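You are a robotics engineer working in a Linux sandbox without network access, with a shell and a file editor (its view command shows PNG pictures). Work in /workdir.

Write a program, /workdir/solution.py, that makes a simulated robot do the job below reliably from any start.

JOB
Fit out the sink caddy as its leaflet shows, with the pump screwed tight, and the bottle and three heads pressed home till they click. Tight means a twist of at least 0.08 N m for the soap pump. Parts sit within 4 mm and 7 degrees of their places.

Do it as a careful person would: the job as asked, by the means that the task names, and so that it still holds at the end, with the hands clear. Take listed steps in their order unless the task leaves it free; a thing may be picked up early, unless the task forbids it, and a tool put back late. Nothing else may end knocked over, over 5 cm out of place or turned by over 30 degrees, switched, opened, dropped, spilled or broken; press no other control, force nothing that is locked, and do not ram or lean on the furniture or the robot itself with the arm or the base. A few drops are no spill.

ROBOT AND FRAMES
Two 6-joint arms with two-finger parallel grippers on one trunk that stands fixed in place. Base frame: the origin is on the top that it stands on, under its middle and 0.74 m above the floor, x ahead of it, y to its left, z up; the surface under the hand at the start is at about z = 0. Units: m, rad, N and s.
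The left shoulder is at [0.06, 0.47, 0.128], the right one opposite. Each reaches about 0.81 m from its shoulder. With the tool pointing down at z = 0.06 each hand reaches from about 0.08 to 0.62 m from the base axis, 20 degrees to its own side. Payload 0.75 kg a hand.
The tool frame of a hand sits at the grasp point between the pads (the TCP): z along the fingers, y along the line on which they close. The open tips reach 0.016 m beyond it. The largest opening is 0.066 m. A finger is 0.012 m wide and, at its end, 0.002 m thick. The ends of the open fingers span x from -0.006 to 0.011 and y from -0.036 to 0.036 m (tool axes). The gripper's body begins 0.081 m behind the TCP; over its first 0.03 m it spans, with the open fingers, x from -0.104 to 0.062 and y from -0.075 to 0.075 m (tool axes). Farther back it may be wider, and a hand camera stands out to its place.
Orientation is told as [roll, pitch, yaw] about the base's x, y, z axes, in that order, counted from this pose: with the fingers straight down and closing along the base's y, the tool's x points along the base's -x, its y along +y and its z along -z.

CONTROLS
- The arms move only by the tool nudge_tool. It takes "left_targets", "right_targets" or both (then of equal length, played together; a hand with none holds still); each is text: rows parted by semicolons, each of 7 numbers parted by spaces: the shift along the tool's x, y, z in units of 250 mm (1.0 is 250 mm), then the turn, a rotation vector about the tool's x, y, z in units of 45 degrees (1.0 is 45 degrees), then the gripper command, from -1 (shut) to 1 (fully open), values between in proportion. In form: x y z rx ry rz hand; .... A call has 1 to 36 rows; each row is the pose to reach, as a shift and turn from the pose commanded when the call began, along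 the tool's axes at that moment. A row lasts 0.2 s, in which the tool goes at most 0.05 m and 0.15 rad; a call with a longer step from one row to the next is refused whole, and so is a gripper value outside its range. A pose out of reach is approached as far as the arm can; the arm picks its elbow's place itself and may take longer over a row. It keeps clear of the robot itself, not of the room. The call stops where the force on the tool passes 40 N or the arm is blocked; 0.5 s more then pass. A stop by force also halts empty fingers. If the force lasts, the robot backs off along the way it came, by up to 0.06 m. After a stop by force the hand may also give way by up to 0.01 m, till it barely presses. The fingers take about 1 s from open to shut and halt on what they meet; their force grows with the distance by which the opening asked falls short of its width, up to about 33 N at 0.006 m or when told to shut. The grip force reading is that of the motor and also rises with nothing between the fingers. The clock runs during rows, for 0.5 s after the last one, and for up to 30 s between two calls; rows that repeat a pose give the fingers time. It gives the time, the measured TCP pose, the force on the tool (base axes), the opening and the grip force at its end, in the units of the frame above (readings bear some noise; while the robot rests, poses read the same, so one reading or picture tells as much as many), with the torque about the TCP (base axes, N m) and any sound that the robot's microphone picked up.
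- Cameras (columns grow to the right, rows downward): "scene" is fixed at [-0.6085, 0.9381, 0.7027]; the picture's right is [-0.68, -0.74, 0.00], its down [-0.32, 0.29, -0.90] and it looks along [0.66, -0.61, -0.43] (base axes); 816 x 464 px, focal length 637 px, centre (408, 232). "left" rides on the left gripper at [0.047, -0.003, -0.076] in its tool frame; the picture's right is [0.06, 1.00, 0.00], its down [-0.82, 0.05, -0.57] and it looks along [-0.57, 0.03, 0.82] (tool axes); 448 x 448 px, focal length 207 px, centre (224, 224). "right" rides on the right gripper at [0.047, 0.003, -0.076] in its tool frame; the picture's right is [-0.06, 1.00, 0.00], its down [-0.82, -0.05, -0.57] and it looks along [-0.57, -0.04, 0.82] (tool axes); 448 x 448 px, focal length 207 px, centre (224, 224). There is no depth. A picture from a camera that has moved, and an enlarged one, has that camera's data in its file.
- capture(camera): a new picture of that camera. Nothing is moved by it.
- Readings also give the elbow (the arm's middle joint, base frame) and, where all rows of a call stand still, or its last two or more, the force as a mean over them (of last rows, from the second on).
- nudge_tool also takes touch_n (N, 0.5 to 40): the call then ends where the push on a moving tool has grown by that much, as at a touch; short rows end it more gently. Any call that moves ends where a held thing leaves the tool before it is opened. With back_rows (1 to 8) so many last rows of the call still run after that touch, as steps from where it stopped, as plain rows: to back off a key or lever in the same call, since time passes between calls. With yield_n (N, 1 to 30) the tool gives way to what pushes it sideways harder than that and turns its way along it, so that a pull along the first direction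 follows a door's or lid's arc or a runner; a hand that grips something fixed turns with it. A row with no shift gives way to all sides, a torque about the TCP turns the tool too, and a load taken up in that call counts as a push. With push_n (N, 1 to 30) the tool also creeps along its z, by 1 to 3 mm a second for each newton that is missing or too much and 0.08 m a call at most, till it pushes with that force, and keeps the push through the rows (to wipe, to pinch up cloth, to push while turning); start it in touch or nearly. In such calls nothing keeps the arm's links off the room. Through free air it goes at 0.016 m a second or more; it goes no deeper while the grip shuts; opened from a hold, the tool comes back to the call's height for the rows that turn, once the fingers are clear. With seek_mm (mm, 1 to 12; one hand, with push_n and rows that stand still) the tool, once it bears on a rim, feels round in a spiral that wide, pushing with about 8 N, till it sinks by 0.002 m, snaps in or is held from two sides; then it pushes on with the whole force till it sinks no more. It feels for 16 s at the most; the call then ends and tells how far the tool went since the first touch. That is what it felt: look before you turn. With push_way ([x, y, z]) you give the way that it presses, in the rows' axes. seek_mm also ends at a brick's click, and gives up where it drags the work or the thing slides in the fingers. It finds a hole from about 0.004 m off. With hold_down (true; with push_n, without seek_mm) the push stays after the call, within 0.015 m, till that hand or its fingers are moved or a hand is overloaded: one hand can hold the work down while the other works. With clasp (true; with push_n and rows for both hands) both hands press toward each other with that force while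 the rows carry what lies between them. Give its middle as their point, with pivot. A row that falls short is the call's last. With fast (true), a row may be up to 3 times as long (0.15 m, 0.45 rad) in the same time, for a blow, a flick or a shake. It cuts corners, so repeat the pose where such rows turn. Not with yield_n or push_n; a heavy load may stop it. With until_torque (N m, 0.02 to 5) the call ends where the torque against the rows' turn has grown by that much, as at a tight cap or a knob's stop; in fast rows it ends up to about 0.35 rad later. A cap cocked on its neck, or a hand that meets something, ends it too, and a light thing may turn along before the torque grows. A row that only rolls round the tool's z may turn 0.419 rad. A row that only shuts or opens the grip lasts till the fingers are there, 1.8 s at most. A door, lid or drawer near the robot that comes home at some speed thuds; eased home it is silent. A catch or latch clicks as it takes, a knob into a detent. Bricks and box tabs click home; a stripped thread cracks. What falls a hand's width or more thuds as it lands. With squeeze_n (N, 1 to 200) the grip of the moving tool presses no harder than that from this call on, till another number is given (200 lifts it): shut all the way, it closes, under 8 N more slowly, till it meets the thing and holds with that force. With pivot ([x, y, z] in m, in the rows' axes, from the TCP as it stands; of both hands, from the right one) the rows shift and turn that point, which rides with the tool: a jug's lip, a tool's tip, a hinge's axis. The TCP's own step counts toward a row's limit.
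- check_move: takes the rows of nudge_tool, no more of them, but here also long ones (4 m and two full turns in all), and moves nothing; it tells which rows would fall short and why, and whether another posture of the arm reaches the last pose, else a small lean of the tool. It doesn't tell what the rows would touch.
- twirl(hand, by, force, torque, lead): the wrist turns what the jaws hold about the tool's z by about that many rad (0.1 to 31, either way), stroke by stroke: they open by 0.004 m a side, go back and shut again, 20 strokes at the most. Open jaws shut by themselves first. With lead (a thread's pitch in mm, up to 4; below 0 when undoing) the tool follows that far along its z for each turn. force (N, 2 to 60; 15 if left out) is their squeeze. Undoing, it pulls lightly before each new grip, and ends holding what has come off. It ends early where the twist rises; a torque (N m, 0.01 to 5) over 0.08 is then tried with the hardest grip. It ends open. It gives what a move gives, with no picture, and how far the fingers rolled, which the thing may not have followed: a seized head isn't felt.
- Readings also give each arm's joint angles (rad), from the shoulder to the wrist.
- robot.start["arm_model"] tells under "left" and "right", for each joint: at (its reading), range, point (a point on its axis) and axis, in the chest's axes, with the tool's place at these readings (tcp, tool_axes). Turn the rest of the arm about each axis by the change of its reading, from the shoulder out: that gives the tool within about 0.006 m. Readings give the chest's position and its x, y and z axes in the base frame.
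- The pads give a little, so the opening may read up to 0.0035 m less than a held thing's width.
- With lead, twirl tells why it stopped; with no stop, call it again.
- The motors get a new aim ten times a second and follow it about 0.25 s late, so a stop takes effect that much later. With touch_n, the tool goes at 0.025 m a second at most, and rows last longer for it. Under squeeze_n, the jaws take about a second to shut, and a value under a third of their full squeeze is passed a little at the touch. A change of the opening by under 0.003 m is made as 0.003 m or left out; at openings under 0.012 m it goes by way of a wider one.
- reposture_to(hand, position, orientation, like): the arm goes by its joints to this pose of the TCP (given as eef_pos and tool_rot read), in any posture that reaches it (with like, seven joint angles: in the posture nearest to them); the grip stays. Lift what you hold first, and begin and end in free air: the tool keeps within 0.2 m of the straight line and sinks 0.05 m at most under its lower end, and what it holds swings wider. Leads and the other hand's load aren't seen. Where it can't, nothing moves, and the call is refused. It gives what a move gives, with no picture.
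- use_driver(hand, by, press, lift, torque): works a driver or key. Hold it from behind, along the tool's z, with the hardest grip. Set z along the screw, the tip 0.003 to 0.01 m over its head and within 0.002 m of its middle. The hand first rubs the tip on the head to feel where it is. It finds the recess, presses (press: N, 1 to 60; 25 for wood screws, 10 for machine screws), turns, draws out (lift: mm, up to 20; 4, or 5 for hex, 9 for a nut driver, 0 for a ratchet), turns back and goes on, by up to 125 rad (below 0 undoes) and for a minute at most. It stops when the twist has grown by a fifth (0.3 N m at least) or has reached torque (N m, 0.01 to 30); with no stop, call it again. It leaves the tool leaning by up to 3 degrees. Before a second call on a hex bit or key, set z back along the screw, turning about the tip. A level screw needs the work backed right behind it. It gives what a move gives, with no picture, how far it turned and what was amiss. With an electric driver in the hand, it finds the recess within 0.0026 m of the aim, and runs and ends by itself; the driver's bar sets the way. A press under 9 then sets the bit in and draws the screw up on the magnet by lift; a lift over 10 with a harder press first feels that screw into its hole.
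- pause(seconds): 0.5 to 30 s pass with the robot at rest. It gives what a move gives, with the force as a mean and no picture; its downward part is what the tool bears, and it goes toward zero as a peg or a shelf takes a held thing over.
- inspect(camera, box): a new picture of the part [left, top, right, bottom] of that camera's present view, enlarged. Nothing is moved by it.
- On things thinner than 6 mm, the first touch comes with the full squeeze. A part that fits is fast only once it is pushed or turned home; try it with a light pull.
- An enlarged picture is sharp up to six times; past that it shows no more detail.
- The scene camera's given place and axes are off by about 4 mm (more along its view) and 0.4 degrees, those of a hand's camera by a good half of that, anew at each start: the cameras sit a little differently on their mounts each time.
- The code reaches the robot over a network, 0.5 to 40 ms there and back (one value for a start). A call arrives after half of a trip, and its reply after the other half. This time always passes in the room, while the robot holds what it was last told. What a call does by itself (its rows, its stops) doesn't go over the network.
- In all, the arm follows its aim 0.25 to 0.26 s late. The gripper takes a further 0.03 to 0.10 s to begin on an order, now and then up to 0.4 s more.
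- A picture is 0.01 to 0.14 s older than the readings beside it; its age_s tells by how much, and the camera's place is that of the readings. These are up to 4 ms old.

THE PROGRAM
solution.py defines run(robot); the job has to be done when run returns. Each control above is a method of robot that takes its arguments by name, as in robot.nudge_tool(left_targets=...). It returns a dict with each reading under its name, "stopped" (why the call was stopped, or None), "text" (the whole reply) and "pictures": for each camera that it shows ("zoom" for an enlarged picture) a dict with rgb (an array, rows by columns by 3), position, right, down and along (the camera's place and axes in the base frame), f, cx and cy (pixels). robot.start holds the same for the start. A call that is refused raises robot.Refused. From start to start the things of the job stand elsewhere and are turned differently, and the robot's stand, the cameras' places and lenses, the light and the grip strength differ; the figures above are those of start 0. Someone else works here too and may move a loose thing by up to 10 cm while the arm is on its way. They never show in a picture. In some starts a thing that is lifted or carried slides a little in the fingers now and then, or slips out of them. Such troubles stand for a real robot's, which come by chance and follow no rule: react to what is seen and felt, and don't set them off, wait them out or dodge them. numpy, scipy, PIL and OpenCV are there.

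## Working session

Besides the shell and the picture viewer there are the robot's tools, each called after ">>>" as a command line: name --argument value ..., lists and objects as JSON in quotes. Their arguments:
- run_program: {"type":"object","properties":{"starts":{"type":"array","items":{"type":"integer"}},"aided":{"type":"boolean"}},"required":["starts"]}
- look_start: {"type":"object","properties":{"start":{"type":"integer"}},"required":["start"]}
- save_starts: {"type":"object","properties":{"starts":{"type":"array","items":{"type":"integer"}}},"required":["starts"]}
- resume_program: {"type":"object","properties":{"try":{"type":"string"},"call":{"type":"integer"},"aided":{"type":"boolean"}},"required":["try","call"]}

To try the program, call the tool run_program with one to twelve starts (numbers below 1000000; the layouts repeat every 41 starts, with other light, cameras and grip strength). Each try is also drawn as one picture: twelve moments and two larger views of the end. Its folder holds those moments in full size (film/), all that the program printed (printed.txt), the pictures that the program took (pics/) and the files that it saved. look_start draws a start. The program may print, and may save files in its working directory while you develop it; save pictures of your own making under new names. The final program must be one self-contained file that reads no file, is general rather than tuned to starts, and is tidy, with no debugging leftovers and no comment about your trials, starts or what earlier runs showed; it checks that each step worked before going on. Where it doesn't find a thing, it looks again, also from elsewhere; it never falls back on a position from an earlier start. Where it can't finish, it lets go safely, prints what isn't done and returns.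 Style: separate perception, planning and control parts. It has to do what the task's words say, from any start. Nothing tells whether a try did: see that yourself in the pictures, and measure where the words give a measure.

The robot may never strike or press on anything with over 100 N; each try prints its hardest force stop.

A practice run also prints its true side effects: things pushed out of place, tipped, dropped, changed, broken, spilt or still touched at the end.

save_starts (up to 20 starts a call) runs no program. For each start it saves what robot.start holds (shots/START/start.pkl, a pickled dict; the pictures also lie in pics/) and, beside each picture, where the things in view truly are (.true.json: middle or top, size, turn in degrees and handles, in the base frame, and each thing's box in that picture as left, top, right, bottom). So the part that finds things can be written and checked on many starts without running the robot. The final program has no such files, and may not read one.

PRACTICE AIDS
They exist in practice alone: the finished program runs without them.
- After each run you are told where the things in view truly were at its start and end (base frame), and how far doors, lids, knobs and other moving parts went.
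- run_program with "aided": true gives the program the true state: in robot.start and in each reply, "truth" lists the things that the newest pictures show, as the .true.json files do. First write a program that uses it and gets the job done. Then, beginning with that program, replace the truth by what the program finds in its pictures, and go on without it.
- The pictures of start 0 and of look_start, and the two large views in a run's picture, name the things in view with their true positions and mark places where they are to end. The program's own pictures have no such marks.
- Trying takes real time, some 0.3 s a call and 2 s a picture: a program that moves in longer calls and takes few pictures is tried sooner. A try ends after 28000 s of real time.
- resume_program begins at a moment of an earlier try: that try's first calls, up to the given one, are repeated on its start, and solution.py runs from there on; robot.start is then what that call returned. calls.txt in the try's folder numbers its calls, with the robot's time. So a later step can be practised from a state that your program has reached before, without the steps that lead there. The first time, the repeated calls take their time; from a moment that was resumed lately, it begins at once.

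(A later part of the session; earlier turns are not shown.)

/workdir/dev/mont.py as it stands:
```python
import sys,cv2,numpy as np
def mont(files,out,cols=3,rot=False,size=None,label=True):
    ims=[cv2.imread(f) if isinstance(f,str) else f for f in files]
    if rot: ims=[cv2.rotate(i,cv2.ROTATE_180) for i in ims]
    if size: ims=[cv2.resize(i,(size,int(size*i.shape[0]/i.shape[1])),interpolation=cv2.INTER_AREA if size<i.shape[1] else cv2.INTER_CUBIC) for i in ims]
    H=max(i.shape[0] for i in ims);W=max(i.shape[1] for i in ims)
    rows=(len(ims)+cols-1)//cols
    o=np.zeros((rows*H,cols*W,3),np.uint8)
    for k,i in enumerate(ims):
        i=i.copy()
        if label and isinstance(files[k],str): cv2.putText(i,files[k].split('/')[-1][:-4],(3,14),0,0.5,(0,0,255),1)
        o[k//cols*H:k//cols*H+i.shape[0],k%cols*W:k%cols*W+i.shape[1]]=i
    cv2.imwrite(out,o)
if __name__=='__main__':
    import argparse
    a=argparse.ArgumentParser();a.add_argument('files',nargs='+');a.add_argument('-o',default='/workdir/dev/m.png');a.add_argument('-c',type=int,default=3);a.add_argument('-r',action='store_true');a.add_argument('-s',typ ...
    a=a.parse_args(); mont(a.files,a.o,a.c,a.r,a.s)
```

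```bash
cd /workdir; sed -n 108,217p dev/src/40_detection.py
```

```text
        """How much of the pictures speaks for the thing at each of the poses, and how much speaks at all."""
        points, normals, merits = painted_skin(thing.shape, thing.paints)
        placed = apply(poses, points)
        normals = normals @ np.swapaxes(poses[:, :3, :3], 1, 2)
        total, weight = np.zeros((2, len(poses)))
        for view in self.facing(placed[0].mean(0), thing.shape.radius):
            paints = self.at(view, view.project(placed)[0])
            sight = view.eye - placed
            share = np.maximum(np.sum(sight * normals, -1), 0) / np.maximum(length(sight), 0.05) ** 3
            total += np.sum(share * merits[np.arange(len(points)), paints], 1)
            weight += np.sum(share * np.where(paints == EXPLAINED, 0.1 * view.holds(view.project(placed)[0]), 1), 1)
        return total, weight + 1e-9

    def likeness(self, thing, T):
        return np.divide(*self.score(thing, T[None]))[0]

    def evidence(self, thing, T):
        """How much of the thing shows its own paints at this pose, summed over the places seen from."""
        points, _, merits = painted_skin(thing.shape, thing.paints)
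        placed, shares = apply(T, points), {}
        for view in self.facing(placed.mean(0), 0):
            share = merits[np.arange(len(points)), self.at(view, view.project(placed)[0])].mean()
            shares[view.station] = max(share, shares.get(view.station, 0))
        return sum(shares.values())

    def seeds(self, thing, piece, height, edges):
        """Places on the table where most views show the main paint of a piece at this height."""
        points = grid(np.arange(edges.near, edges.far, 5 * MM), np.arange(edges.right, edges.left, 5 * MM), height)
        paint = list(PAINTS).index(thing.paints[piece % len(thing.paints)].split()[0])
        paints = np.array([self.at(view, view.project(points)[0]) for view in self.paints])
        votes = np.float32(np.sum(paints == paint, 0) / (np.sum(paints != EXPLAINED, 0) + 1.0))
        size = thing.shape.solids.radii[piece] / (5 * MM)
        votes = cv2.GaussianBlur(votes, (0, 0), 0.3 * size)
        peaks = np.argwhere((votes == cv2.dilate(votes, np.ones((9, 9)))) & (votes > max(0.05, 0.45 * votes.max())))
        return [points[i, j] for i, j in sorted(peaks, key=lambda peak: -votes[tuple(peak)])[:3]]

    def climb(self, thing, heart, poses):
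        """Moves each of the poses to where it scores best; returns the best few with their scores."""
        step = thing.shape.radius / 4
        for keep in (99, 16, 10, 6, 6, 6, 6):
            moves = [shift(*step * way) for way in np.array([(0, 0), (1, 0), (-1, 0), (0, 1), (0, -1)])]
            tries = np.array(moves)[:, None] @ poses
            if keep <= 10:
                turn = np.array([0, 0, 0, 0, 0, 1.2 * step / thing.shape.radius])
                turned = [[nudged(T @ shift(*heart), way * turn) @ shift(*-heart) for T in poses] for way in (1, -1)]
                tries = np.concatenate([tries, turned])
            scores = self.score(thing, tries.reshape(-1, 4, 4))[0].reshape(len(tries), -1)
            order = np.argsort(-scores.max(0))[:keep]
            poses, scores = tries[scores.argmax(0)[order], order], scores.max(0)[order]
            step *= 0.7
        return poses, scores

    def search(self, thing, edges, blockers):
        """The thing's pose on the table, or None."""
        shape, found = thing.shape, []
        piece = int(np.argmax([np.ptp(cloud, axis=0).prod() for cloud in shape.clouds]))
        heart = shape.solids.centres[piece]
        for rest in thing.kind.rests + thing.kind.spills * thing.sought:
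            centred = shift(*-apply(rest, heart)[:2]) @ rest
            turned = spin(2, np.arange(0, 360 / thing.kind.repeats(rest), 15) * DEG) @ centred
            for seed in self.seeds(thing, piece, apply(rest, heart)[2], edges):
                poses, scores = self.climb(thing, heart, shift(*seed[:2]) @ turned)
                found.append((scores[0], poses[0]))
        found.sort(key=lambda entry: -entry[0])
        starts = [T for score, T in found[:3] if score > 0.4 * found[0][0]]
        starts += [end_for_end(T, pivot) for T in starts if thing.kind.repeats(T) == 1
                   for pivot in (shape.centre, heart)]
        rated = [self.rate(thing, T, blockers, found[0][0]) for T in starts]
        merit, T = max(rated, key=lambda entry: entry[0], default=(0, None))
        return T if merit else None

    def rate(self, thing, T, blockers, top):
        """Fits a thing near T. Returns how well it fits there (0 if it won't do) and its pose. top is
        the best score of any pose."""
        shape, views = thing.shape, self.facing(apply(T, thing.shape.centre), 0)
        guess = refit(shape, T, views, blockers, 0.15 * shape.radius)
        (score,), (weight,) = self.score(thing, guess.pose[None])
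        likeness, centre = score / weight, apply(guess.pose, shape.centre)[None]
        LOG("      candidate", thing.name, centre * 1e3, round(np.degrees(np.arctan2(guess.pose[1, 0], guess.pose[0, 0]))), round(likeness, 2), round(guess.support, 2), round(self.evidence(thing, guess.pose), 2)) if likeness > 0.25 and guess.support > 0.4 else 0  #DEV
        if likeness < 0.25 or guess.support < 0.4 or self.evidence(thing, guess.pose) < 0.35 \
                or any(solids.distance(centre).min() < 0.5 * MM for solids in blockers):
            return 0, T
        telltale = refit(thing.kind.telltale, guess.pose, views, blockers, 1 * MM).support if thing.kind.telltale else 0
        return likeness + guess.support + score / top + telltale, guess.pose


def grid(x, y, z):
    return np.stack(np.broadcast_arrays(x[:, None], y, float(z)), -1)


def on_the_table(points, edges):
    x, y = points[..., 0], points[..., 1]
    return np.min([x - edges.near, edges.far - x, y - edges.right, edges.left - y], 0) > 8 * MM


def end_for_end(T, pivot):
    """The pose turned half round about the vertical through this point of the thing."""
    middle = apply(T, pivot)
    return shift(*middle) @ spin(2, np.pi) @ shift(*-middle) @ T


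def refit(shape, T, views, blockers, reach, loose=None):
    """Fits a shape that rests on the table within reach of T."""
    guess = Guess(shape, T, on_table(reach, reach / shape.radius))
    fit([guess], views, narrowing(reach), blockers, loose)
    return guess


def narrowing(reach):
    return np.geomspace(max(reach, 2.5 * MM), 1.5 * MM, 3 + (reach > 5 * MM))
```

```bash
cd /workdir; F='candidate\|confirm\|   at \|bear\|CHECKP'; grep -v "$F" runs/091_start5/log.txt | awk '/DROP dish head/{f=1} f{print; n++} n>12{exit}' | cut -c1-170; echo; grep -v "$F" runs/091_start5/log.txt | awk '/DROP pump /{f=1} f{print; n++} n>52{exit}' | cut -c1-170; echo;  grep -v "$F" runs/091_start1/log.txt | grep -B14 "TROUBLE.*40 N" | cut -c1-170; grep -v "$F" runs/091_start14/log.txt | grep -A3 "DROP dish head" | cut -c1-170
```

```text
DROP dish head [ 363.56 -131.52  163.73]
TROUBLE 1378 dropped on purpose 
   call 1414 nudge_tool None {'heard': 'thud'}
   call 1418 nudge_tool stopped in row 6 (right hand): the held thing left the tool; the commanded pose is now the measured one {'heard': 'thud', 'stopped in row 6 (right
   not reached: stopped in row 6 (right hand): the held thing left the tool; the commanded pose is now the measured one
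   call 1419 reposture_to None {'heard': 'thud, thud, thud'}
   seek cup head None
   seek blue pad [159.4  302.17  12.39]
   seek cup head [ 265.59 -199.23   19.99]
   route dish head seat 0.72
   seat right lean 0 up 0.0 cost 0.02 [ 364.73 -129.49  135.43]
TROUBLE 1505 the dish head has slipped out of the fingers 
   seek dish head None

DROP pump head [371.89  17.28 206.05]
   call 1033 nudge_tool None {'heard': 'thud'}
TROUBLE 1034 dropped on purpose 
   seek pump head [280.77  40.49  10.36]
   route pump head seat 0.9
   pick left lean 15 up 0.0 cost 0.78 [295.71  40.74  19.8 ]
  [92] pump head sup 0.99 seen 230 moved [-0.3  0.2 -0. ] mm [-0.   0.   0.2] deg
   call 1102 check_move None {'every row is in reach': ''}
  [93] pump head sup 0.97 seen 228 moved [-0.2 -0.3  0. ] mm [0.  0.  0.1] deg
   eased in [-0.36 -0.26 -1.02] [ 1.9 -4.1 -0.8]
   grasp gap 0.0238
  [94] pump head in the hand sup 0.95 seen 152 moved [-0.2 -0.2 -0.1] mm [ 1.6  0.4 -0.6] deg
   route pump head seat 0.12
   seat left lean 16 up 0.0 cost 0.12 [417.98  38.8  143.02]
  [95] pump head in the hand sup 0.95 seen 118 moved [ 0.  -0.1 -0.2] mm [ 1.1 -0.6 -0.3] deg
   swung [11.65  0.8  35.39]
  [96] caddy sup 0.92 seen 1107 moved [ 0.1  0.4 -0. ] mm [-0.  0. -0.] deg
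  [97] caddy sup 0.95 seen 1279 moved [-0.2 -0.1 -0.8] mm [-0.   0.2 -0.1] deg
  [98] pump sup 0.90 seen 892 moved [ 1.4 -0.6 -1.4] mm [ 0.9  0.2 -0.3] deg
  [99] pump head sup 0.94 seen 474 moved [ 0.2 -0.6 -0.8] mm [0.2 0.2 0.6] deg
   swung [ -9.67  -0.47 -34.94]
   call 1134 nudge_tool None {'heard': 'pop, snap'}
  [100] snap down
  [101] caddy sup 0.92 seen 1807 moved [ 0.5 -0.4 -0. ] mm [-0.  -0.   0.1] deg
  [102] caddy sup 0.95 seen 1814 moved [ 0.  -0.1 -0.2] mm [-0.1  0.1 -0. ] deg
  [103] pump sup 0.97 seen 560 moved [ 0.4 -1.2  0.3] mm [-1.1 -0.1  0. ] deg
  [104] pump head sup 0.93 seen 662 moved [ 0.2 -0.2 -0.4] mm [ 0.1 -0.2  0.2] deg
   misfit [0.18 0.66 1.69]
   reseat left lean 30 up 0.0 cost 0.3 [419.92  37.44  73.05]
  [105] bottle sup 1.00 seen 196 moved [ 0.1 -0.3  0.2] mm [0.6 0.2 0.4] deg
   call 1149 check_move None {'every row is in reach': ''}
  [106] bottle sup 0.99 seen 190 moved [-0.4 -0.5 -0.3] mm [-0.2 -0.  -0. ] deg
   eased in [ 1.43 -0.12  0.32] [ 1.1 -0.6 -0.6]
   grasp gap 0.0529
   lifted 9.0 [-0.1  0.6 -2.6]
   call 1170 nudge_tool None {'heard': 'snap'}
  [107] snap down
  [108] caddy sup 0.94 seen 1445 moved [0.  0.1 0. ] mm [-0.   0.   0.1] deg
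  [109] caddy sup 0.95 seen 2486 moved [-0.1 -0.2  0.2] mm [-0.1  0.2 -0. ] deg
  [110] bottle sup 0.99 seen 624 moved [ 0.1  0.1 -0.1] mm [-0.1  0.  -0.1] deg
   misfit [-0.21  0.32  0.71]
   route dish handle seat 0.03
   pick right lean 0 up 0.0 cost 0.0 [ 298.59 -334.51   72.99]
  [111] dish handle sup 0.91 seen 174 moved [-0.3  0.7  0. ] mm [-0.  -0.  -0.1] deg
   call 1186 check_move None {'every row is in reach': ''}
  [112] dish handle sup 0.94 seen 224 moved [ 0.1 -0.1  0. ] mm [-0. -0. -0.] deg
   eased in [-0.78  0.43 -0.13] [0.  1.2 1.1]
   grasp gap 0.0166
  [113] dish handle in the hand sup 0.91 seen 224 moved [0.2 0.1 0.5] mm [-0.3  0.1 -0. ] deg
   route dish handle seat 0.03
   seat right lean 0 up 0.0 cost 0.03 [ 364.27 -130.32   83.  ]
DROP dish handle [ 326.32 -287.89  120.43]
TROUBLE 1198 dropped on purpose 

   call 757 check_move None {'every row is in reach': ''}
  [54] pump sup 0.91 seen 268 moved [0.2 0.2 0. ] mm [0.  0.  0.1] deg
   eased in [-0.2  -0.78  0.43] [-0.3 -0.5  0.9]
   grasp gap 0.0319
  [55] pump in the hand sup 0.94 seen 214 moved [-1.7  0.7  1.2] mm [-0.  -0.1 -0.1] deg
   route pump seat 1.18
   seat left lean 42 up 0.0 cost 1.18 [329.72  14.61 109.92]
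  [56] pump in the hand sup 0.92 seen 210 moved [-0.   0.2  0.3] mm [ 0.3  0.1 -0. ] deg
  [57] caddy sup 0.98 seen 1252 moved [-0.7 -0.3  0. ] mm [-0.   0.   0.1] deg
  [58] caddy sup 0.98 seen 1745 moved [0.  0.2 0.3] mm [-0.  0. -0.] deg
  [59] bottle sup 0.93 seen 950 moved [ 0.3 -0.1  0.6] mm [-0.8  0.6  0.1] deg
  [60] pump sup 0.94 seen 750 moved [0.2 0.1 0.2] mm [-0.  -0.3  0.1] deg
   settle [-0.62 -1.33 10.81] [ 0.9 -2.6 -0.8]
   call 794 nudge_tool stopped in row 1 (left hand): the force on the tool passed its limit at 40 N (the readings are from after the stop); the commanded pose is now the 
TROUBLE 794 stopped in row 1 (left hand): the force on the tool passed its limit at 40 N (the readings are from after the stop); the commanded pose is now the measured on
DROP dish head [403.89 -30.35 254.8 ]
   call 1051 nudge_tool None {'heard': 'thud, thud'}
   call 1052 nudge_tool None {'heard': 'thud'}
TROUBLE 1052 dropped on purpose 
```

```bash
cd /workdir; F='candidate\|confirm\|CHECKP'; grep -v "$F" runs/091_start1/log.txt | grep -B9 -A22 "TROUBLE.*40 N" | cut -c1-330; sed -n 792,796p runs/091_start1/calls.txt | cut -c1-250; echo; grep -v "$F" runs/091_start5/log.txt | grep -B12 -A5 "TROUBLE.*40 N" | cut -c1-170; grep -B3 -A3 "passed its limit" runs/088_start303/log.txt | cut -c1-170
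```

```text
  [60] pump sup 0.94 seen 750 moved [0.2 0.1 0.2] mm [-0.  -0.3  0.1] deg
   at 4.0 [ 0.24  0.2  77.83] [ 2.3 -2.4 -0.3]
   at 0.0 [ 0.11 -0.75 75.58] [ 0.8 -1.3  1.4]
   at -3.0 [-1.39  0.13 72.  ] [ 0.  -0.5  1.6]
   at 4.0 [-0.55 -1.36 17.65] [ 2.3 -2.6 -1.4]
   at 0.0 [ 0.46  0.58 14.55] [0.  0.2 1. ]
   at -3.0 [-1.01 -0.52 10.37] [ 1.  -0.8  0.6]
   settle [-0.62 -1.33 10.81] [ 0.9 -2.6 -0.8]
   call 794 nudge_tool stopped in row 1 (left hand): the force on the tool passed its limit at 40 N (the readings are from after the stop); the commanded pose is now the measured one {'stopped in row 1 (left hand)': 'the force on the tool passed its limit at 40 N (the readings are from after the stop); the commanded pose is now 
TROUBLE 794 stopped in row 1 (left hand): the force on the tool passed its limit at 40 N (the readings are from after the stop); the commanded pose is now the measured one 
   route pump seat 1.92
   seat left lean 43 up 0.0 cost 1.22 [328.26  17.42 110.39]
  [61] pump in the hand sup 0.41 seen 196 moved [-0.4 -0.9  0.5] mm [-5.4 -2.1  0.4] deg
TROUBLE 855 the pump in the hand is not where it was expected 
   seek pump None
   seek pump [327.92  25.14  88.44]
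  [62] caddy sup 0.93 seen 2276 moved [-0.2  9.9 -0. ] mm [ 0.  -0.   0.1] deg
  [63] caddy sup 0.96 seen 2749 moved [ 0.  -0.  -0.1] mm [ 0.  -0.2  0. ] deg
  [64] bottle sup 0.98 seen 568 moved [ 0.1  0.3 -0.3] mm [ 1.5 -0.1  0.3] deg
  [65] pump sup 0.91 seen 1256 moved [-0.  -0.2 -0.2] mm [-0.   0.1 -5.2] deg
   misfit [5.59 0.13 0.53]
   turning [0.06 2.1 ]
   turn left lean 0 up 0.0 cost 0.06 [327.35  25.73 120.6 ]
  [66] pump sup 0.92 seen 256 moved [ 0.4 -0.2 -0.6] mm [0.3 0.5 0.1] deg
   call 999 check_move None {'every row is in reach': ''}
  [67] pump sup 0.88 seen 274 moved [0.  0.4 0.5] mm [ 0.3 -0.1  0.2] deg
   eased in [ 0.29 -0.51  0.73] [ 0.2 -0.9  1.9]
   turn 0 [327.82  26.03 120.15] [-0.07 -0.28  5.55] -0.02
   turn 0 [327.82  26.03 120.15] [-0.62  0.06  5.58] 0.0
   turn 0.15 [328.44  25.78 120.08] [ 0.7 -1.3  8.3] 0.01
   turn 0.3 [328.33  26.02 120.05] [ 0.6 -0.6  3.6] 0.0
   turn 0.3 [328.42  25.89 119.85] [ 1.4 -1.1  3. ] 0.04
792 1064.3 s nudge_tool
793 1065.0 s nudge_tool
794 1065.8 s nudge_tool
795 1066.5 s nudge_tool
796 1068.4 s nudge_tool

  [60] pump in the hand sup 0.89 seen 198 moved [-0.1  0.   0. ] mm [-0.   0.1 -0. ] deg
  [61] caddy sup 0.95 seen 1386 moved [-0.4 -0.8  0. ] mm [0.  0.  0.1] deg
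  [62] caddy sup 0.96 seen 1824 moved [0.1 0.1 0.3] mm [ 0.1  0.1 -0. ] deg
  [63] bottle sup 0.91 seen 819 moved [ 0.6  0.  -0.3] mm [-0.8 -0.3  0.6] deg
  [64] pump sup 0.91 seen 864 moved [ 0.3  0.  -0. ] mm [ 0.2 -0.2 -0.2] deg
   at 4.0 [ 0.4  -0.23 78.29] [ 3.5 -2.7  0.1]
   at 0.0 [-0.47 -1.03 76.03] [-0.3 -0.6  0.4]
   at -3.0 [ 0.2   1.04 72.2 ] [ 0.  -0.4  0.2]
   at 4.0 [ 0.09  0.01 16.43] [ 0.  -0.8  2.2]
   at 0.0 [-1.05 -0.67 12.16] [-0.7 -0.3  0.5]
   at -3.0 [-0.41 -1.01 11.07] [0.  0.4 0.7]
   call 718 nudge_tool stopped in row 7 (left hand): the force on the tool passed its limit at 40 N (the readings are from after the stop); the commanded pose is now the 
TROUBLE 718 stopped in row 7 (left hand): the force on the tool passed its limit at 40 N (the readings are from after the stop); the commanded pose is now the measured on
   call 735 nudge_tool stopped in row 9 (left hand): the held thing left the tool; the commanded pose is now the measured one {'heard': 'thud', 'stopped in row 9 (left ha
   not reached: stopped in row 9 (left hand): the held thing left the tool; the commanded pose is now the measured one
   route pump seat 1.9
   seat left lean 43 up 0.0 cost 1.2 [417.75  41.65 110.28]
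TROUBLE 773 the pump has slipped out of the fingers 
   bear 22.0 [-1.01  1.76  4.46] [  5.99 -19.27  18.89] 0.0533
   bear 26.0 [-0.85  1.82  4.33] [  5.76 -21.26  22.79] 0.0533
   bear 30.0 [-0.95  2.16  4.11] [  6.74 -22.96  25.  ] 0.0533
   call 295 nudge_tool stopped in row 3 (left hand): the force on the tool passed its limit at 42 N (the readings are from after the stop); the commanded pose is now the 
   bear 0.5 [0.21 2.5  5.54] [-0.48  3.09 -2.38] 0.0533
  [37] snap down
  [38] caddy sup 0.97 seen 1593 moved [-0.1 -0.   0. ] mm [-0.   0.  -0.1] deg
```

```bash
cd /workdir; for f in runs/0[6-9]*/log.txt; do grep -B3 "call.*passed its limit" $f | grep -v "^--" | cut -c1-110 | sed "s|^|$(basename $(dirname $f)) |"; done | tail -60; grep -n "def MOVE" -A6 dev/devtools.py; grep -n "class Counted" -A22 dev/devtools.py | cut -c1-260
```

```text
060_start16    bear 22.0 [-0.71  0.45  1.04] [  3.42 -13.25  20.91] 0.0532
060_start16    bear 26.0 [-0.74  0.66  1.15] [  4.24 -16.4   22.37] 0.0532
060_start16    bear 30.0 [-0.85  1.3   1.03] [  6.36 -21.95  24.91] 0.0532
060_start16    call 285 nudge_tool stopped in row 4 (left hand): the force on the tool passed its limit at 40 N (the readi
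068_start65 CHECKPOINT pump head 861 t 1189.0 cpu 120
068_start65    route pump head table 9.56
068_start65    pick right lean 0 up 0.0 cost 1.77 [ 648.06 -447.15   20.9 ]
068_start65    call 862 nudge_tool stopped in row 13 (right hand): the force on the tool passed its limit at 75 N (the rea
068_start65 CHECKPOINT pump head 1098 t 1471.4 cpu 203
068_start65    route pump head table 10.06
068_start65    pick right lean 0 up 0.0 cost 1.77 [ 648.06 -447.15   20.9 ]
068_start65    call 1099 nudge_tool stopped in row 13 (right hand): the force on the tool passed its limit at 44 N (the re
070_start46    bear 22.0 [ 0.75  2.08 -0.18] [ 2.75 -5.15 26.29] 0.053
070_start46    bear 26.0 [ 0.97  2.5  -0.27] [ 0.55 -4.52 29.  ] 0.053
070_start46    bear 30.0 [ 1.04  2.7  -0.17] [ 1.55 -6.7  32.15] 0.053
070_start46    call 632 nudge_tool stopped in row 3 (left hand): the force on the tool passed its limit at 42 N (the readi
088_start303    bear 22.0 [-1.01  1.76  4.46] [  5.99 -19.27  18.89] 0.0533
088_start303    bear 26.0 [-0.85  1.82  4.33] [  5.76 -21.26  22.79] 0.0533
088_start303    bear 30.0 [-0.95  2.16  4.11] [  6.74 -22.96  25.  ] 0.0533
088_start303    call 295 nudge_tool stopped in row 3 (left hand): the force on the tool passed its limit at 42 N (the readi
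091_start1    at 0.0 [ 0.46  0.58 14.55] [0.  0.2 1. ]
091_start1    at -3.0 [-1.01 -0.52 10.37] [ 1.  -0.8  0.6]
091_start1    settle [-0.62 -1.33 10.81] [ 0.9 -2.6 -0.8]
091_start1    call 794 nudge_tool stopped in row 1 (left hand): the force on the tool passed its limit at 40 N (the readi
091_start5    at 4.0 [ 0.09  0.01 16.43] [ 0.  -0.8  2.2]
091_start5    at 0.0 [-1.05 -0.67 12.16] [-0.7 -0.3  0.5]
091_start5    at -3.0 [-0.41 -1.01 11.07] [0.  0.4 0.7]
091_start5    call 718 nudge_tool stopped in row 7 (left hand): the force on the tool passed its limit at 40 N (the readi
125:def MOVE(hand, reply):
126-    with open('moves.pkl', 'ab') as f: pickle.dump((hand.side, hand.aim, hand.q, hand.arm.droop(hand.q), hand.arm.jacobian(hand.q).T @ np.r_[hand.force, reply[hand.side + '_wrist_torque']], hand.force, bool(hand.load)), f)
127-
128-
129-def run(robot):
130-    cv2.setNumThreads(1); job, resumed = restore(robot, Job)
131-    if resumed: job.prepare = lambda: None
84:class Counted:
85-    def __init__(s, robot, n=0, start=None):
86-        s.robot = robot; s.start = start or robot.start; s.Refused = robot.Refused; s.n = n; s.sounds = []; s.truths = []; s.last = robot.start; s.keys = set(s.start) | {'text', 'stopped', 'left_mean force', 'right_mean force'}
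87-
88-    def __getattr__(s, name):
89-        def f(**kw):
90-            s.n += 1; r = getattr(s.robot, name)(**kw)
91-            if 'left_eef_pos' in r: s.last = r
92-            new = {k: v for k, v in r.items() if k not in s.keys and not any(w in k for w in ('truth', 'times;', 'allow a turn', 'taken', 'so far'))}
93-            if 'heard' in r: s.sounds.append(r['heard'])
94-            if r.get('truth'): s.truth = r['truth']; s.truths.append((s.n, r['truth']))
95-            if r['stopped'] or new: LOG('   call', s.n, name, r['stopped'], new)
96-            return r
97-        return f
98-
99-
100-def checkpoint(ex, tag):
101-    R = ex.rig.robot; W = ex.world
102-    S = dict(n=R.n, clicks=(ex.rig.clicks, ex.rig.pops, ex.unheard), start=R.start, edges=tuple(W.edges), surveys=ex.surveys, things={n: (t.pose, t.rider_of and t.rider_of.name, t.packed, t.fitted, t.fast) for n, t in W.things.items()},
103-             hands={h.side: (h.arm.errors, h.q, h.gap, h.aim, h.opening, h.adrift, h.load and (h.load.part.name, (h.load.hold.tool, h.load.hold.width), h.load.pose, h.load.gap)) for h in ex.hands})
104-    pickle.dump(S, open('cp_%d.pkl' % R.n, 'wb')); LOG('CHECKPOINT', tag, R.n, 't', R.last['t'], 'cpu %.0f' % time.process_time())
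105-
106-
```

```bash
cd /workdir; F='candidate\|confirm\|   at \|bear'; grep -v "$F" runs/091_start9/log.txt | awk '/DROP second/{f=1} f{print; n++} n>22{exit}' | cut -c1-150;  grep -v "$F" runs/091_start24/log.txt | grep -A4 "DROP dish handle" | cut -c1-150; ls runs/091_start9/film runs/091_start24/film | tr '\n' ' '; rm -f dev/m.png; python3 dev/mont.py runs/091_start9/film/03* runs/091_start24/film/06* -c 2 -s 800
```

```text
DROP second divider [332.41  47.68 158.32]
TROUBLE 346 dropped on purpose 
   seek second divider [370.44  64.43   1.9 ]
CHECKPOINT second divider 410 t 542.5 cpu 56
   shove left lean 0 up 1.0 cost -0.43 [385.37  68.54  20.29]
   call 414 nudge_tool stopped in row 9 (left hand): the force on the tool changed by as much as was asked; the commanded pose now lies on the row's l
TROUBLE 414 stopped in row 9 (left hand): the force on the tool changed by as much as was asked; the commanded pose now lies on the row's line, as far
CHECKPOINT second divider 479 t 626.9 cpu 65
   shove left lean 0 up 1.0 cost -0.46 [382.73  73.7   20.29]
   call 482 nudge_tool stopped in row 7 (left hand): the force on the tool changed by as much as was asked; the commanded pose now lies on the row's l
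TROUBLE 482 stopped in row 7 (left hand): the force on the tool changed by as much as was asked; the commanded pose now lies on the row's line, as far
CHECKPOINT second divider 544 t 705.8 cpu 74
   shove left lean 0 up 1.0 cost -0.06 [380.85  75.85  20.29]
   call 547 nudge_tool stopped in row 7 (left hand): the force on the tool changed by as much as was asked; the commanded pose now lies on the row's l
TROUBLE 547 stopped in row 7 (left hand): the force on the tool changed by as much as was asked; the commanded pose now lies on the row's line, as far
CHECKPOINT second divider 611 t 784.5 cpu 84
   shove left lean 0 up 1.0 cost 1.2 [375.32  77.6   20.29]
   call 615 nudge_tool stopped in row 8 (left hand): the force on the tool changed by as much as was asked; the commanded pose now lies on the row's l
TROUBLE 615 stopped in row 8 (left hand): the force on the tool changed by as much as was asked; the commanded pose now lies on the row's line, as far
CHECKPOINT second divider 678 t 869.7 cpu 92
   shove left lean 0 up 1.0 cost 0.59 [373.39  74.17  20.29]
   call 682 nudge_tool stopped in row 8 (left hand): the force on the tool changed by as much as was asked; the commanded pose now lies on the row's l
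TROUBLE 682 stopped in row 8 (left hand): the force on the tool changed by as much as was asked; the commanded pose now lies on the row's line, as far
DROP dish handle [ 433.37 -125.26  248.89]
   call 783 nudge_tool None {'heard': 'thud'}
TROUBLE 784 dropped on purpose 
   seek dish handle [468.82 -71.46  12.85]
CHECKPOINT dish handle 848 t 1179.5 cpu 98
runs/091_start24/film: 00_0s.png 01_52s.png 02_138s.png 03_241s.png 04_489s.png 05_752s.png 06_1037s.png 07_1282s.png 08_1770s.png 09_2176s.png 10_2817s.png 11_2851s.png  runs/091_start9/film: 00_0s.png 01_54s.png 02_156s.png 03_259s.png 04_421s.png 05_646s.png 06_987s.png 07_1183s.png 08_1466s.png 09_1803s.png 10_2459s.png 11_2653s.png 
```

View /workdir/dev/m.png

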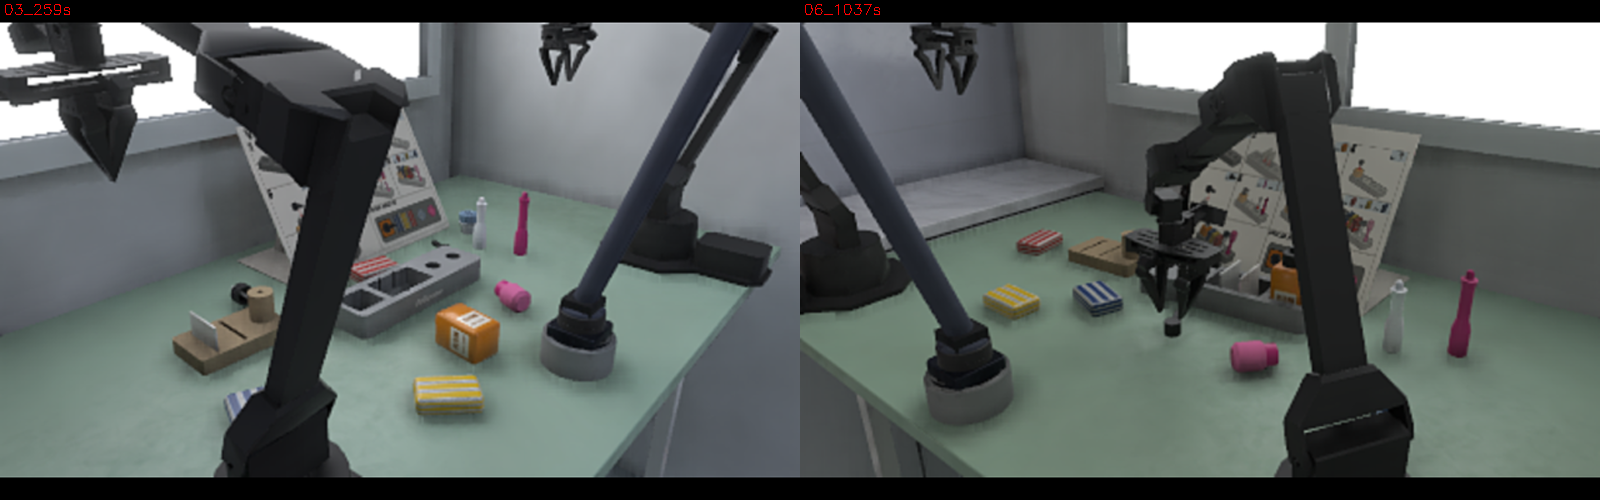

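```bash
cd /workdir && cp -r dev/src dev/src_ctx16 && wc -l dev/src/* && grep -n "def best_twist" -A45 dev/src/45_world.py
```

```text
   310 dev/src/00_head.py
    50 dev/src/10_shapes.py
   202 dev/src/15_parts.py
   162 dev/src/20_kinematics.py
   198 dev/src/30_vision.py
   113 dev/src/35_calibration.py
   217 dev/src/40_detection.py
    92 dev/src/42_hunt.py
   225 dev/src/45_world.py
   212 dev/src/50_space.py
   309 dev/src/55_regrasp.py
   229 dev/src/70_control.py
   168 dev/src/80_explore.py
   511 dev/src/85_skills.py
   214 dev/src/90_job.py
  3212 total
22:def best_twist(kind, guess, refit_from):
23-    """What looks different all round, like the pump head with its spout, may have turned about its
24-    axis while most of its edges still agree: the best of the guess and of those turned thus."""
25-    turns = (-50, -36, -24, -12, 12, 24, 36, 50) if kind.turns == 1 else ()
26-    best = max((refit_from(guess.pose @ spin(2, turn * DEG)) for turn in turns), key=lambda g: g.support, default=guess)
27-    return best if best.support > guess.support + 0.04 else guess
28-
29-
30-class World:
31-    """Where the table ends and where each thing is; a thing in a hand or lost has no pose."""
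32-
33-    def __init__(self):
34-        self.things = kit()
35-        self.caddy, self.block = self.things["caddy"], self.things["block"]
36-        self.parts = [thing for thing in self.things.values() if thing.parent]
37-        self.edges = None
38-
39-    def present(self, *without):
40-        return [thing for thing in self.things.values() if thing.pose is not None and thing not in without]
41-
42-    def loose(self):
43-        return [part for part in self.parts if part.pose is not None and part.rider_of is None]
44-
45-    def latching(self, part):
46-        """The parts that should have clicked by this one's turn, the most likely to be loose first: what
47-        has not or stands high, then the bottle, which every twist of the pump works on, then the latest."""
48-        due = [other for index, other in enumerate(self.parts)
49-               if other.fastening == "click" and (other.fast or index <= self.parts.index(part))]
50-        return sorted(due[:1] + due[:0:-1], key=lambda other: other.fast and self.misfit(other)[0] < 2.5 * MM)
51-
52-    def layout(self, *without):
53-        return {thing: thing.pose for thing in self.present(*without)}
54-
55-    def solids(self, *without):
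56-        placed = [thing.shape.solids.placed(thing.pose, 0.7 * MM) for thing in self.present(*without)]
57-        return [Solids.joined(placed)] if placed else []
58-
59-    def put(self, thing, T):
60-        """Notes a thing's new pose; what stands in it goes along."""
61-        for rider in self.present():
62-            if rider.rider_of is thing and thing.pose is not None:
63-                self.put(rider, T @ inverse(thing.pose) @ rider.pose)
64-        thing.pose = T
65-
66-    def planned(self, part):
67-        """Where the parts before this one will be when its turn has come."""
```

```bash
cd /workdir && grep -n "class Guess" -A60 dev/src/30_vision.py && grep -n "def let_settle" -B2 -A40 dev/src/85_skills.py
```

```text
108:class Guess:
109-    """A shape's pose while it is being fitted. prior tells how sure the first pose is, for
110-    shifts of the pivot (own frame) and turns about it. Fitting fills in the rest."""
111-    shape: Shape
112-    pose: np.ndarray
113-    prior: np.ndarray
114-    pivot: np.ndarray = None
115-    support: float = 0.0
116-    seen: float = 0.0
117-
118-    def __post_init__(self):
119-        self.pivot = self.shape.centre if self.pivot is None else np.asarray(self.pivot, float)
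120-        self.first = self.frame  #DEV
121-
122-    @property
123-    def frame(self):
124-        return self.pose @ shift(*self.pivot)
125-
126-
127-class Match:
128-    """The smooth or the bristly edges of one guess in one view, each with the picture's edges near it."""
129-
130-    def __init__(self, guess, view, blockers, reach, bristly):
131-        self.guess, self.view = guess, view
132-        self.spacing = max(2 * MM, 3 * view.pixel_size(guess.frame[:3, 3]), guess.shape.radius / 45)
133-        points, ways = guess.shape.outline(guess.pose, view.eye, self.spacing)
134-        seen = view.shows(apply(guess.pose, points), blockers) & ((points[:, 2] > guess.shape.bristles) == bristly)
135-        self.points, ways = points[seen], ways[seen]
136-        if len(self.points):
137-            self.pixels, depth = view.project(apply(guess.pose, self.points))
138-            ahead = view.project(apply(guess.pose, self.points + 1e-4 * ways))[0]
139-            self.normals = unit(ahead - self.pixels)[:, ::-1] * [-1, 1]
140-            self.scale = depth / view.focal
141-            self.offsets, self.merits = edges_near(view, self.pixels, self.normals, reach / self.scale,
142-                                                   bristly * MM / np.median(self.scale))
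143-
144-    def pull(self, width):
145-        """Per sample: the miss (m), how well it is matched, its standard deviation, the point
146-        and the direction in which moving the point changes the miss."""
147-        camera = self.view.station.pose
148-        points = apply(self.guess.pose, self.points)
149-        pixels = self.view.project(points)[0]
150-        misses = (self.offsets - np.sum((pixels - self.pixels) * self.normals, 1)[:, None]) \
151-            * self.scale[:, None]
152-        noise = np.hypot(0.45 * self.scale, 0.25 * MM)
153-        weights = self.merits * np.exp(-0.5 * (misses / np.maximum(width, 1.2 * noise)[:, None]) ** 2)
154-        total = weights.sum(1)
155-        depthwise = -np.sum(self.normals * (pixels - self.view.centre), 1) / self.view.focal
156-        return (np.sum(weights * misses, 1) / (total + 1e-9), total / (total + 0.12),
157-                np.maximum(noise, width), points, np.c_[self.normals, depthwise] @ camera[:3, :3].T)
158-
159-
160-def fit(guesses, views, reaches, blockers=(), loose=None):
161-    """Moves the guesses, and the stations in loose (station: prior), till the edges agree.
162-    Each of the reaches is one round with edges sought that far. Returns, per loose station,
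163-    the information that the pictures gave about it."""
164-    loose = loose or {}
165-    for g in guesses: g.views = views  #DEV
166-    slots = {item: slice(6 * i, 6 * i + 6) for i, item in enumerate([*guesses, *loose])}
167-    priors = {**{g: g.prior for g in guesses}, **loose}
168-    frame = lambda item: item.pose if item in loose else item.frame
397-        self.let_go(hand, stance, part.parent, self.tool_for(hand, raised(place, self.height_over(hand, place))))
398-
399:    def let_settle(self, hand, stance, place):
400-        """Centres the held part and slackens the grip, so that its thread meets the mate under its own weight."""
401-        self.rig.ease(hand, self.tool_for(hand, raised(place, self.height_over(hand, place))), 3, 1 * MM)
402-        LOG("   settle", ((hand.tool @ hand.load.pose)[:3, 3] - place[:3, 3]) * 1e3, hand.force)  #DEV
403-        part, tool = hand.load.part, hand.tool
404-        for gap in hand.gap + np.array([-3, 0.2]) * MM:
405-            self.rig.grip(hand, gap)
406-        self.let_go(hand, stance, part.parent, tool)
407-
408-    def insert(self, hand, stance):
409-        """Puts the held part into its seat."""
410-        part = hand.load.part
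411-        place = self.offer(hand, stance)
412-        for rim in part.rims:
413-            self.enter(hand, place, rim)
414-        if part.fastening == "screw":
415-            self.let_settle(hand, stance, place)
416-        else:
417-            self.push_home(hand, place)
418-            self.release(hand, stance, place)
419-
420-    def reseat(self, part, stance):
421-        """Lifts a part that stands in its parent a little, which frees it if it is jammed and lets
422-        a latch take again, and pushes it home. Returns the hand."""
423-        place = self.world.nearest_seat(part, stance.place)
424-        hand = self.take(part, stance)
425-        if part.fast:
426-            place = hand.tool @ hand.load.pose
427-        part.rider_of, height = part.parent, self.height_over(hand, place)
428-        for lifted_to in np.clip(part.entry - 5 * MM, height, height + np.array([4, 8]) * MM):
429-            self.rig.ease(hand, self.tool_for(hand, raised(place, lifted_to)), 2, 1 * MM)
430-        LOG("   lifted", round(self.height_over(hand, place) * 1e3, 1), hand.force)  #DEV
431-        self.push_home(hand, place)
432-        self.release(hand, stance, place)
433-        return hand
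434-
435-    def swivel(self, part, stance):
436-        """Turns a part on its seat toward the way that it should face. Returns the hand."""
437-        hand = self.take(part, stance)
438-        part.rider_of, now = part.parent, hand.tool @ hand.load.pose
439-        angle = np.clip(heading_of(inverse(now) @ self.world.seat_of(part)), -25 * DEG, 25 * DEG)
```

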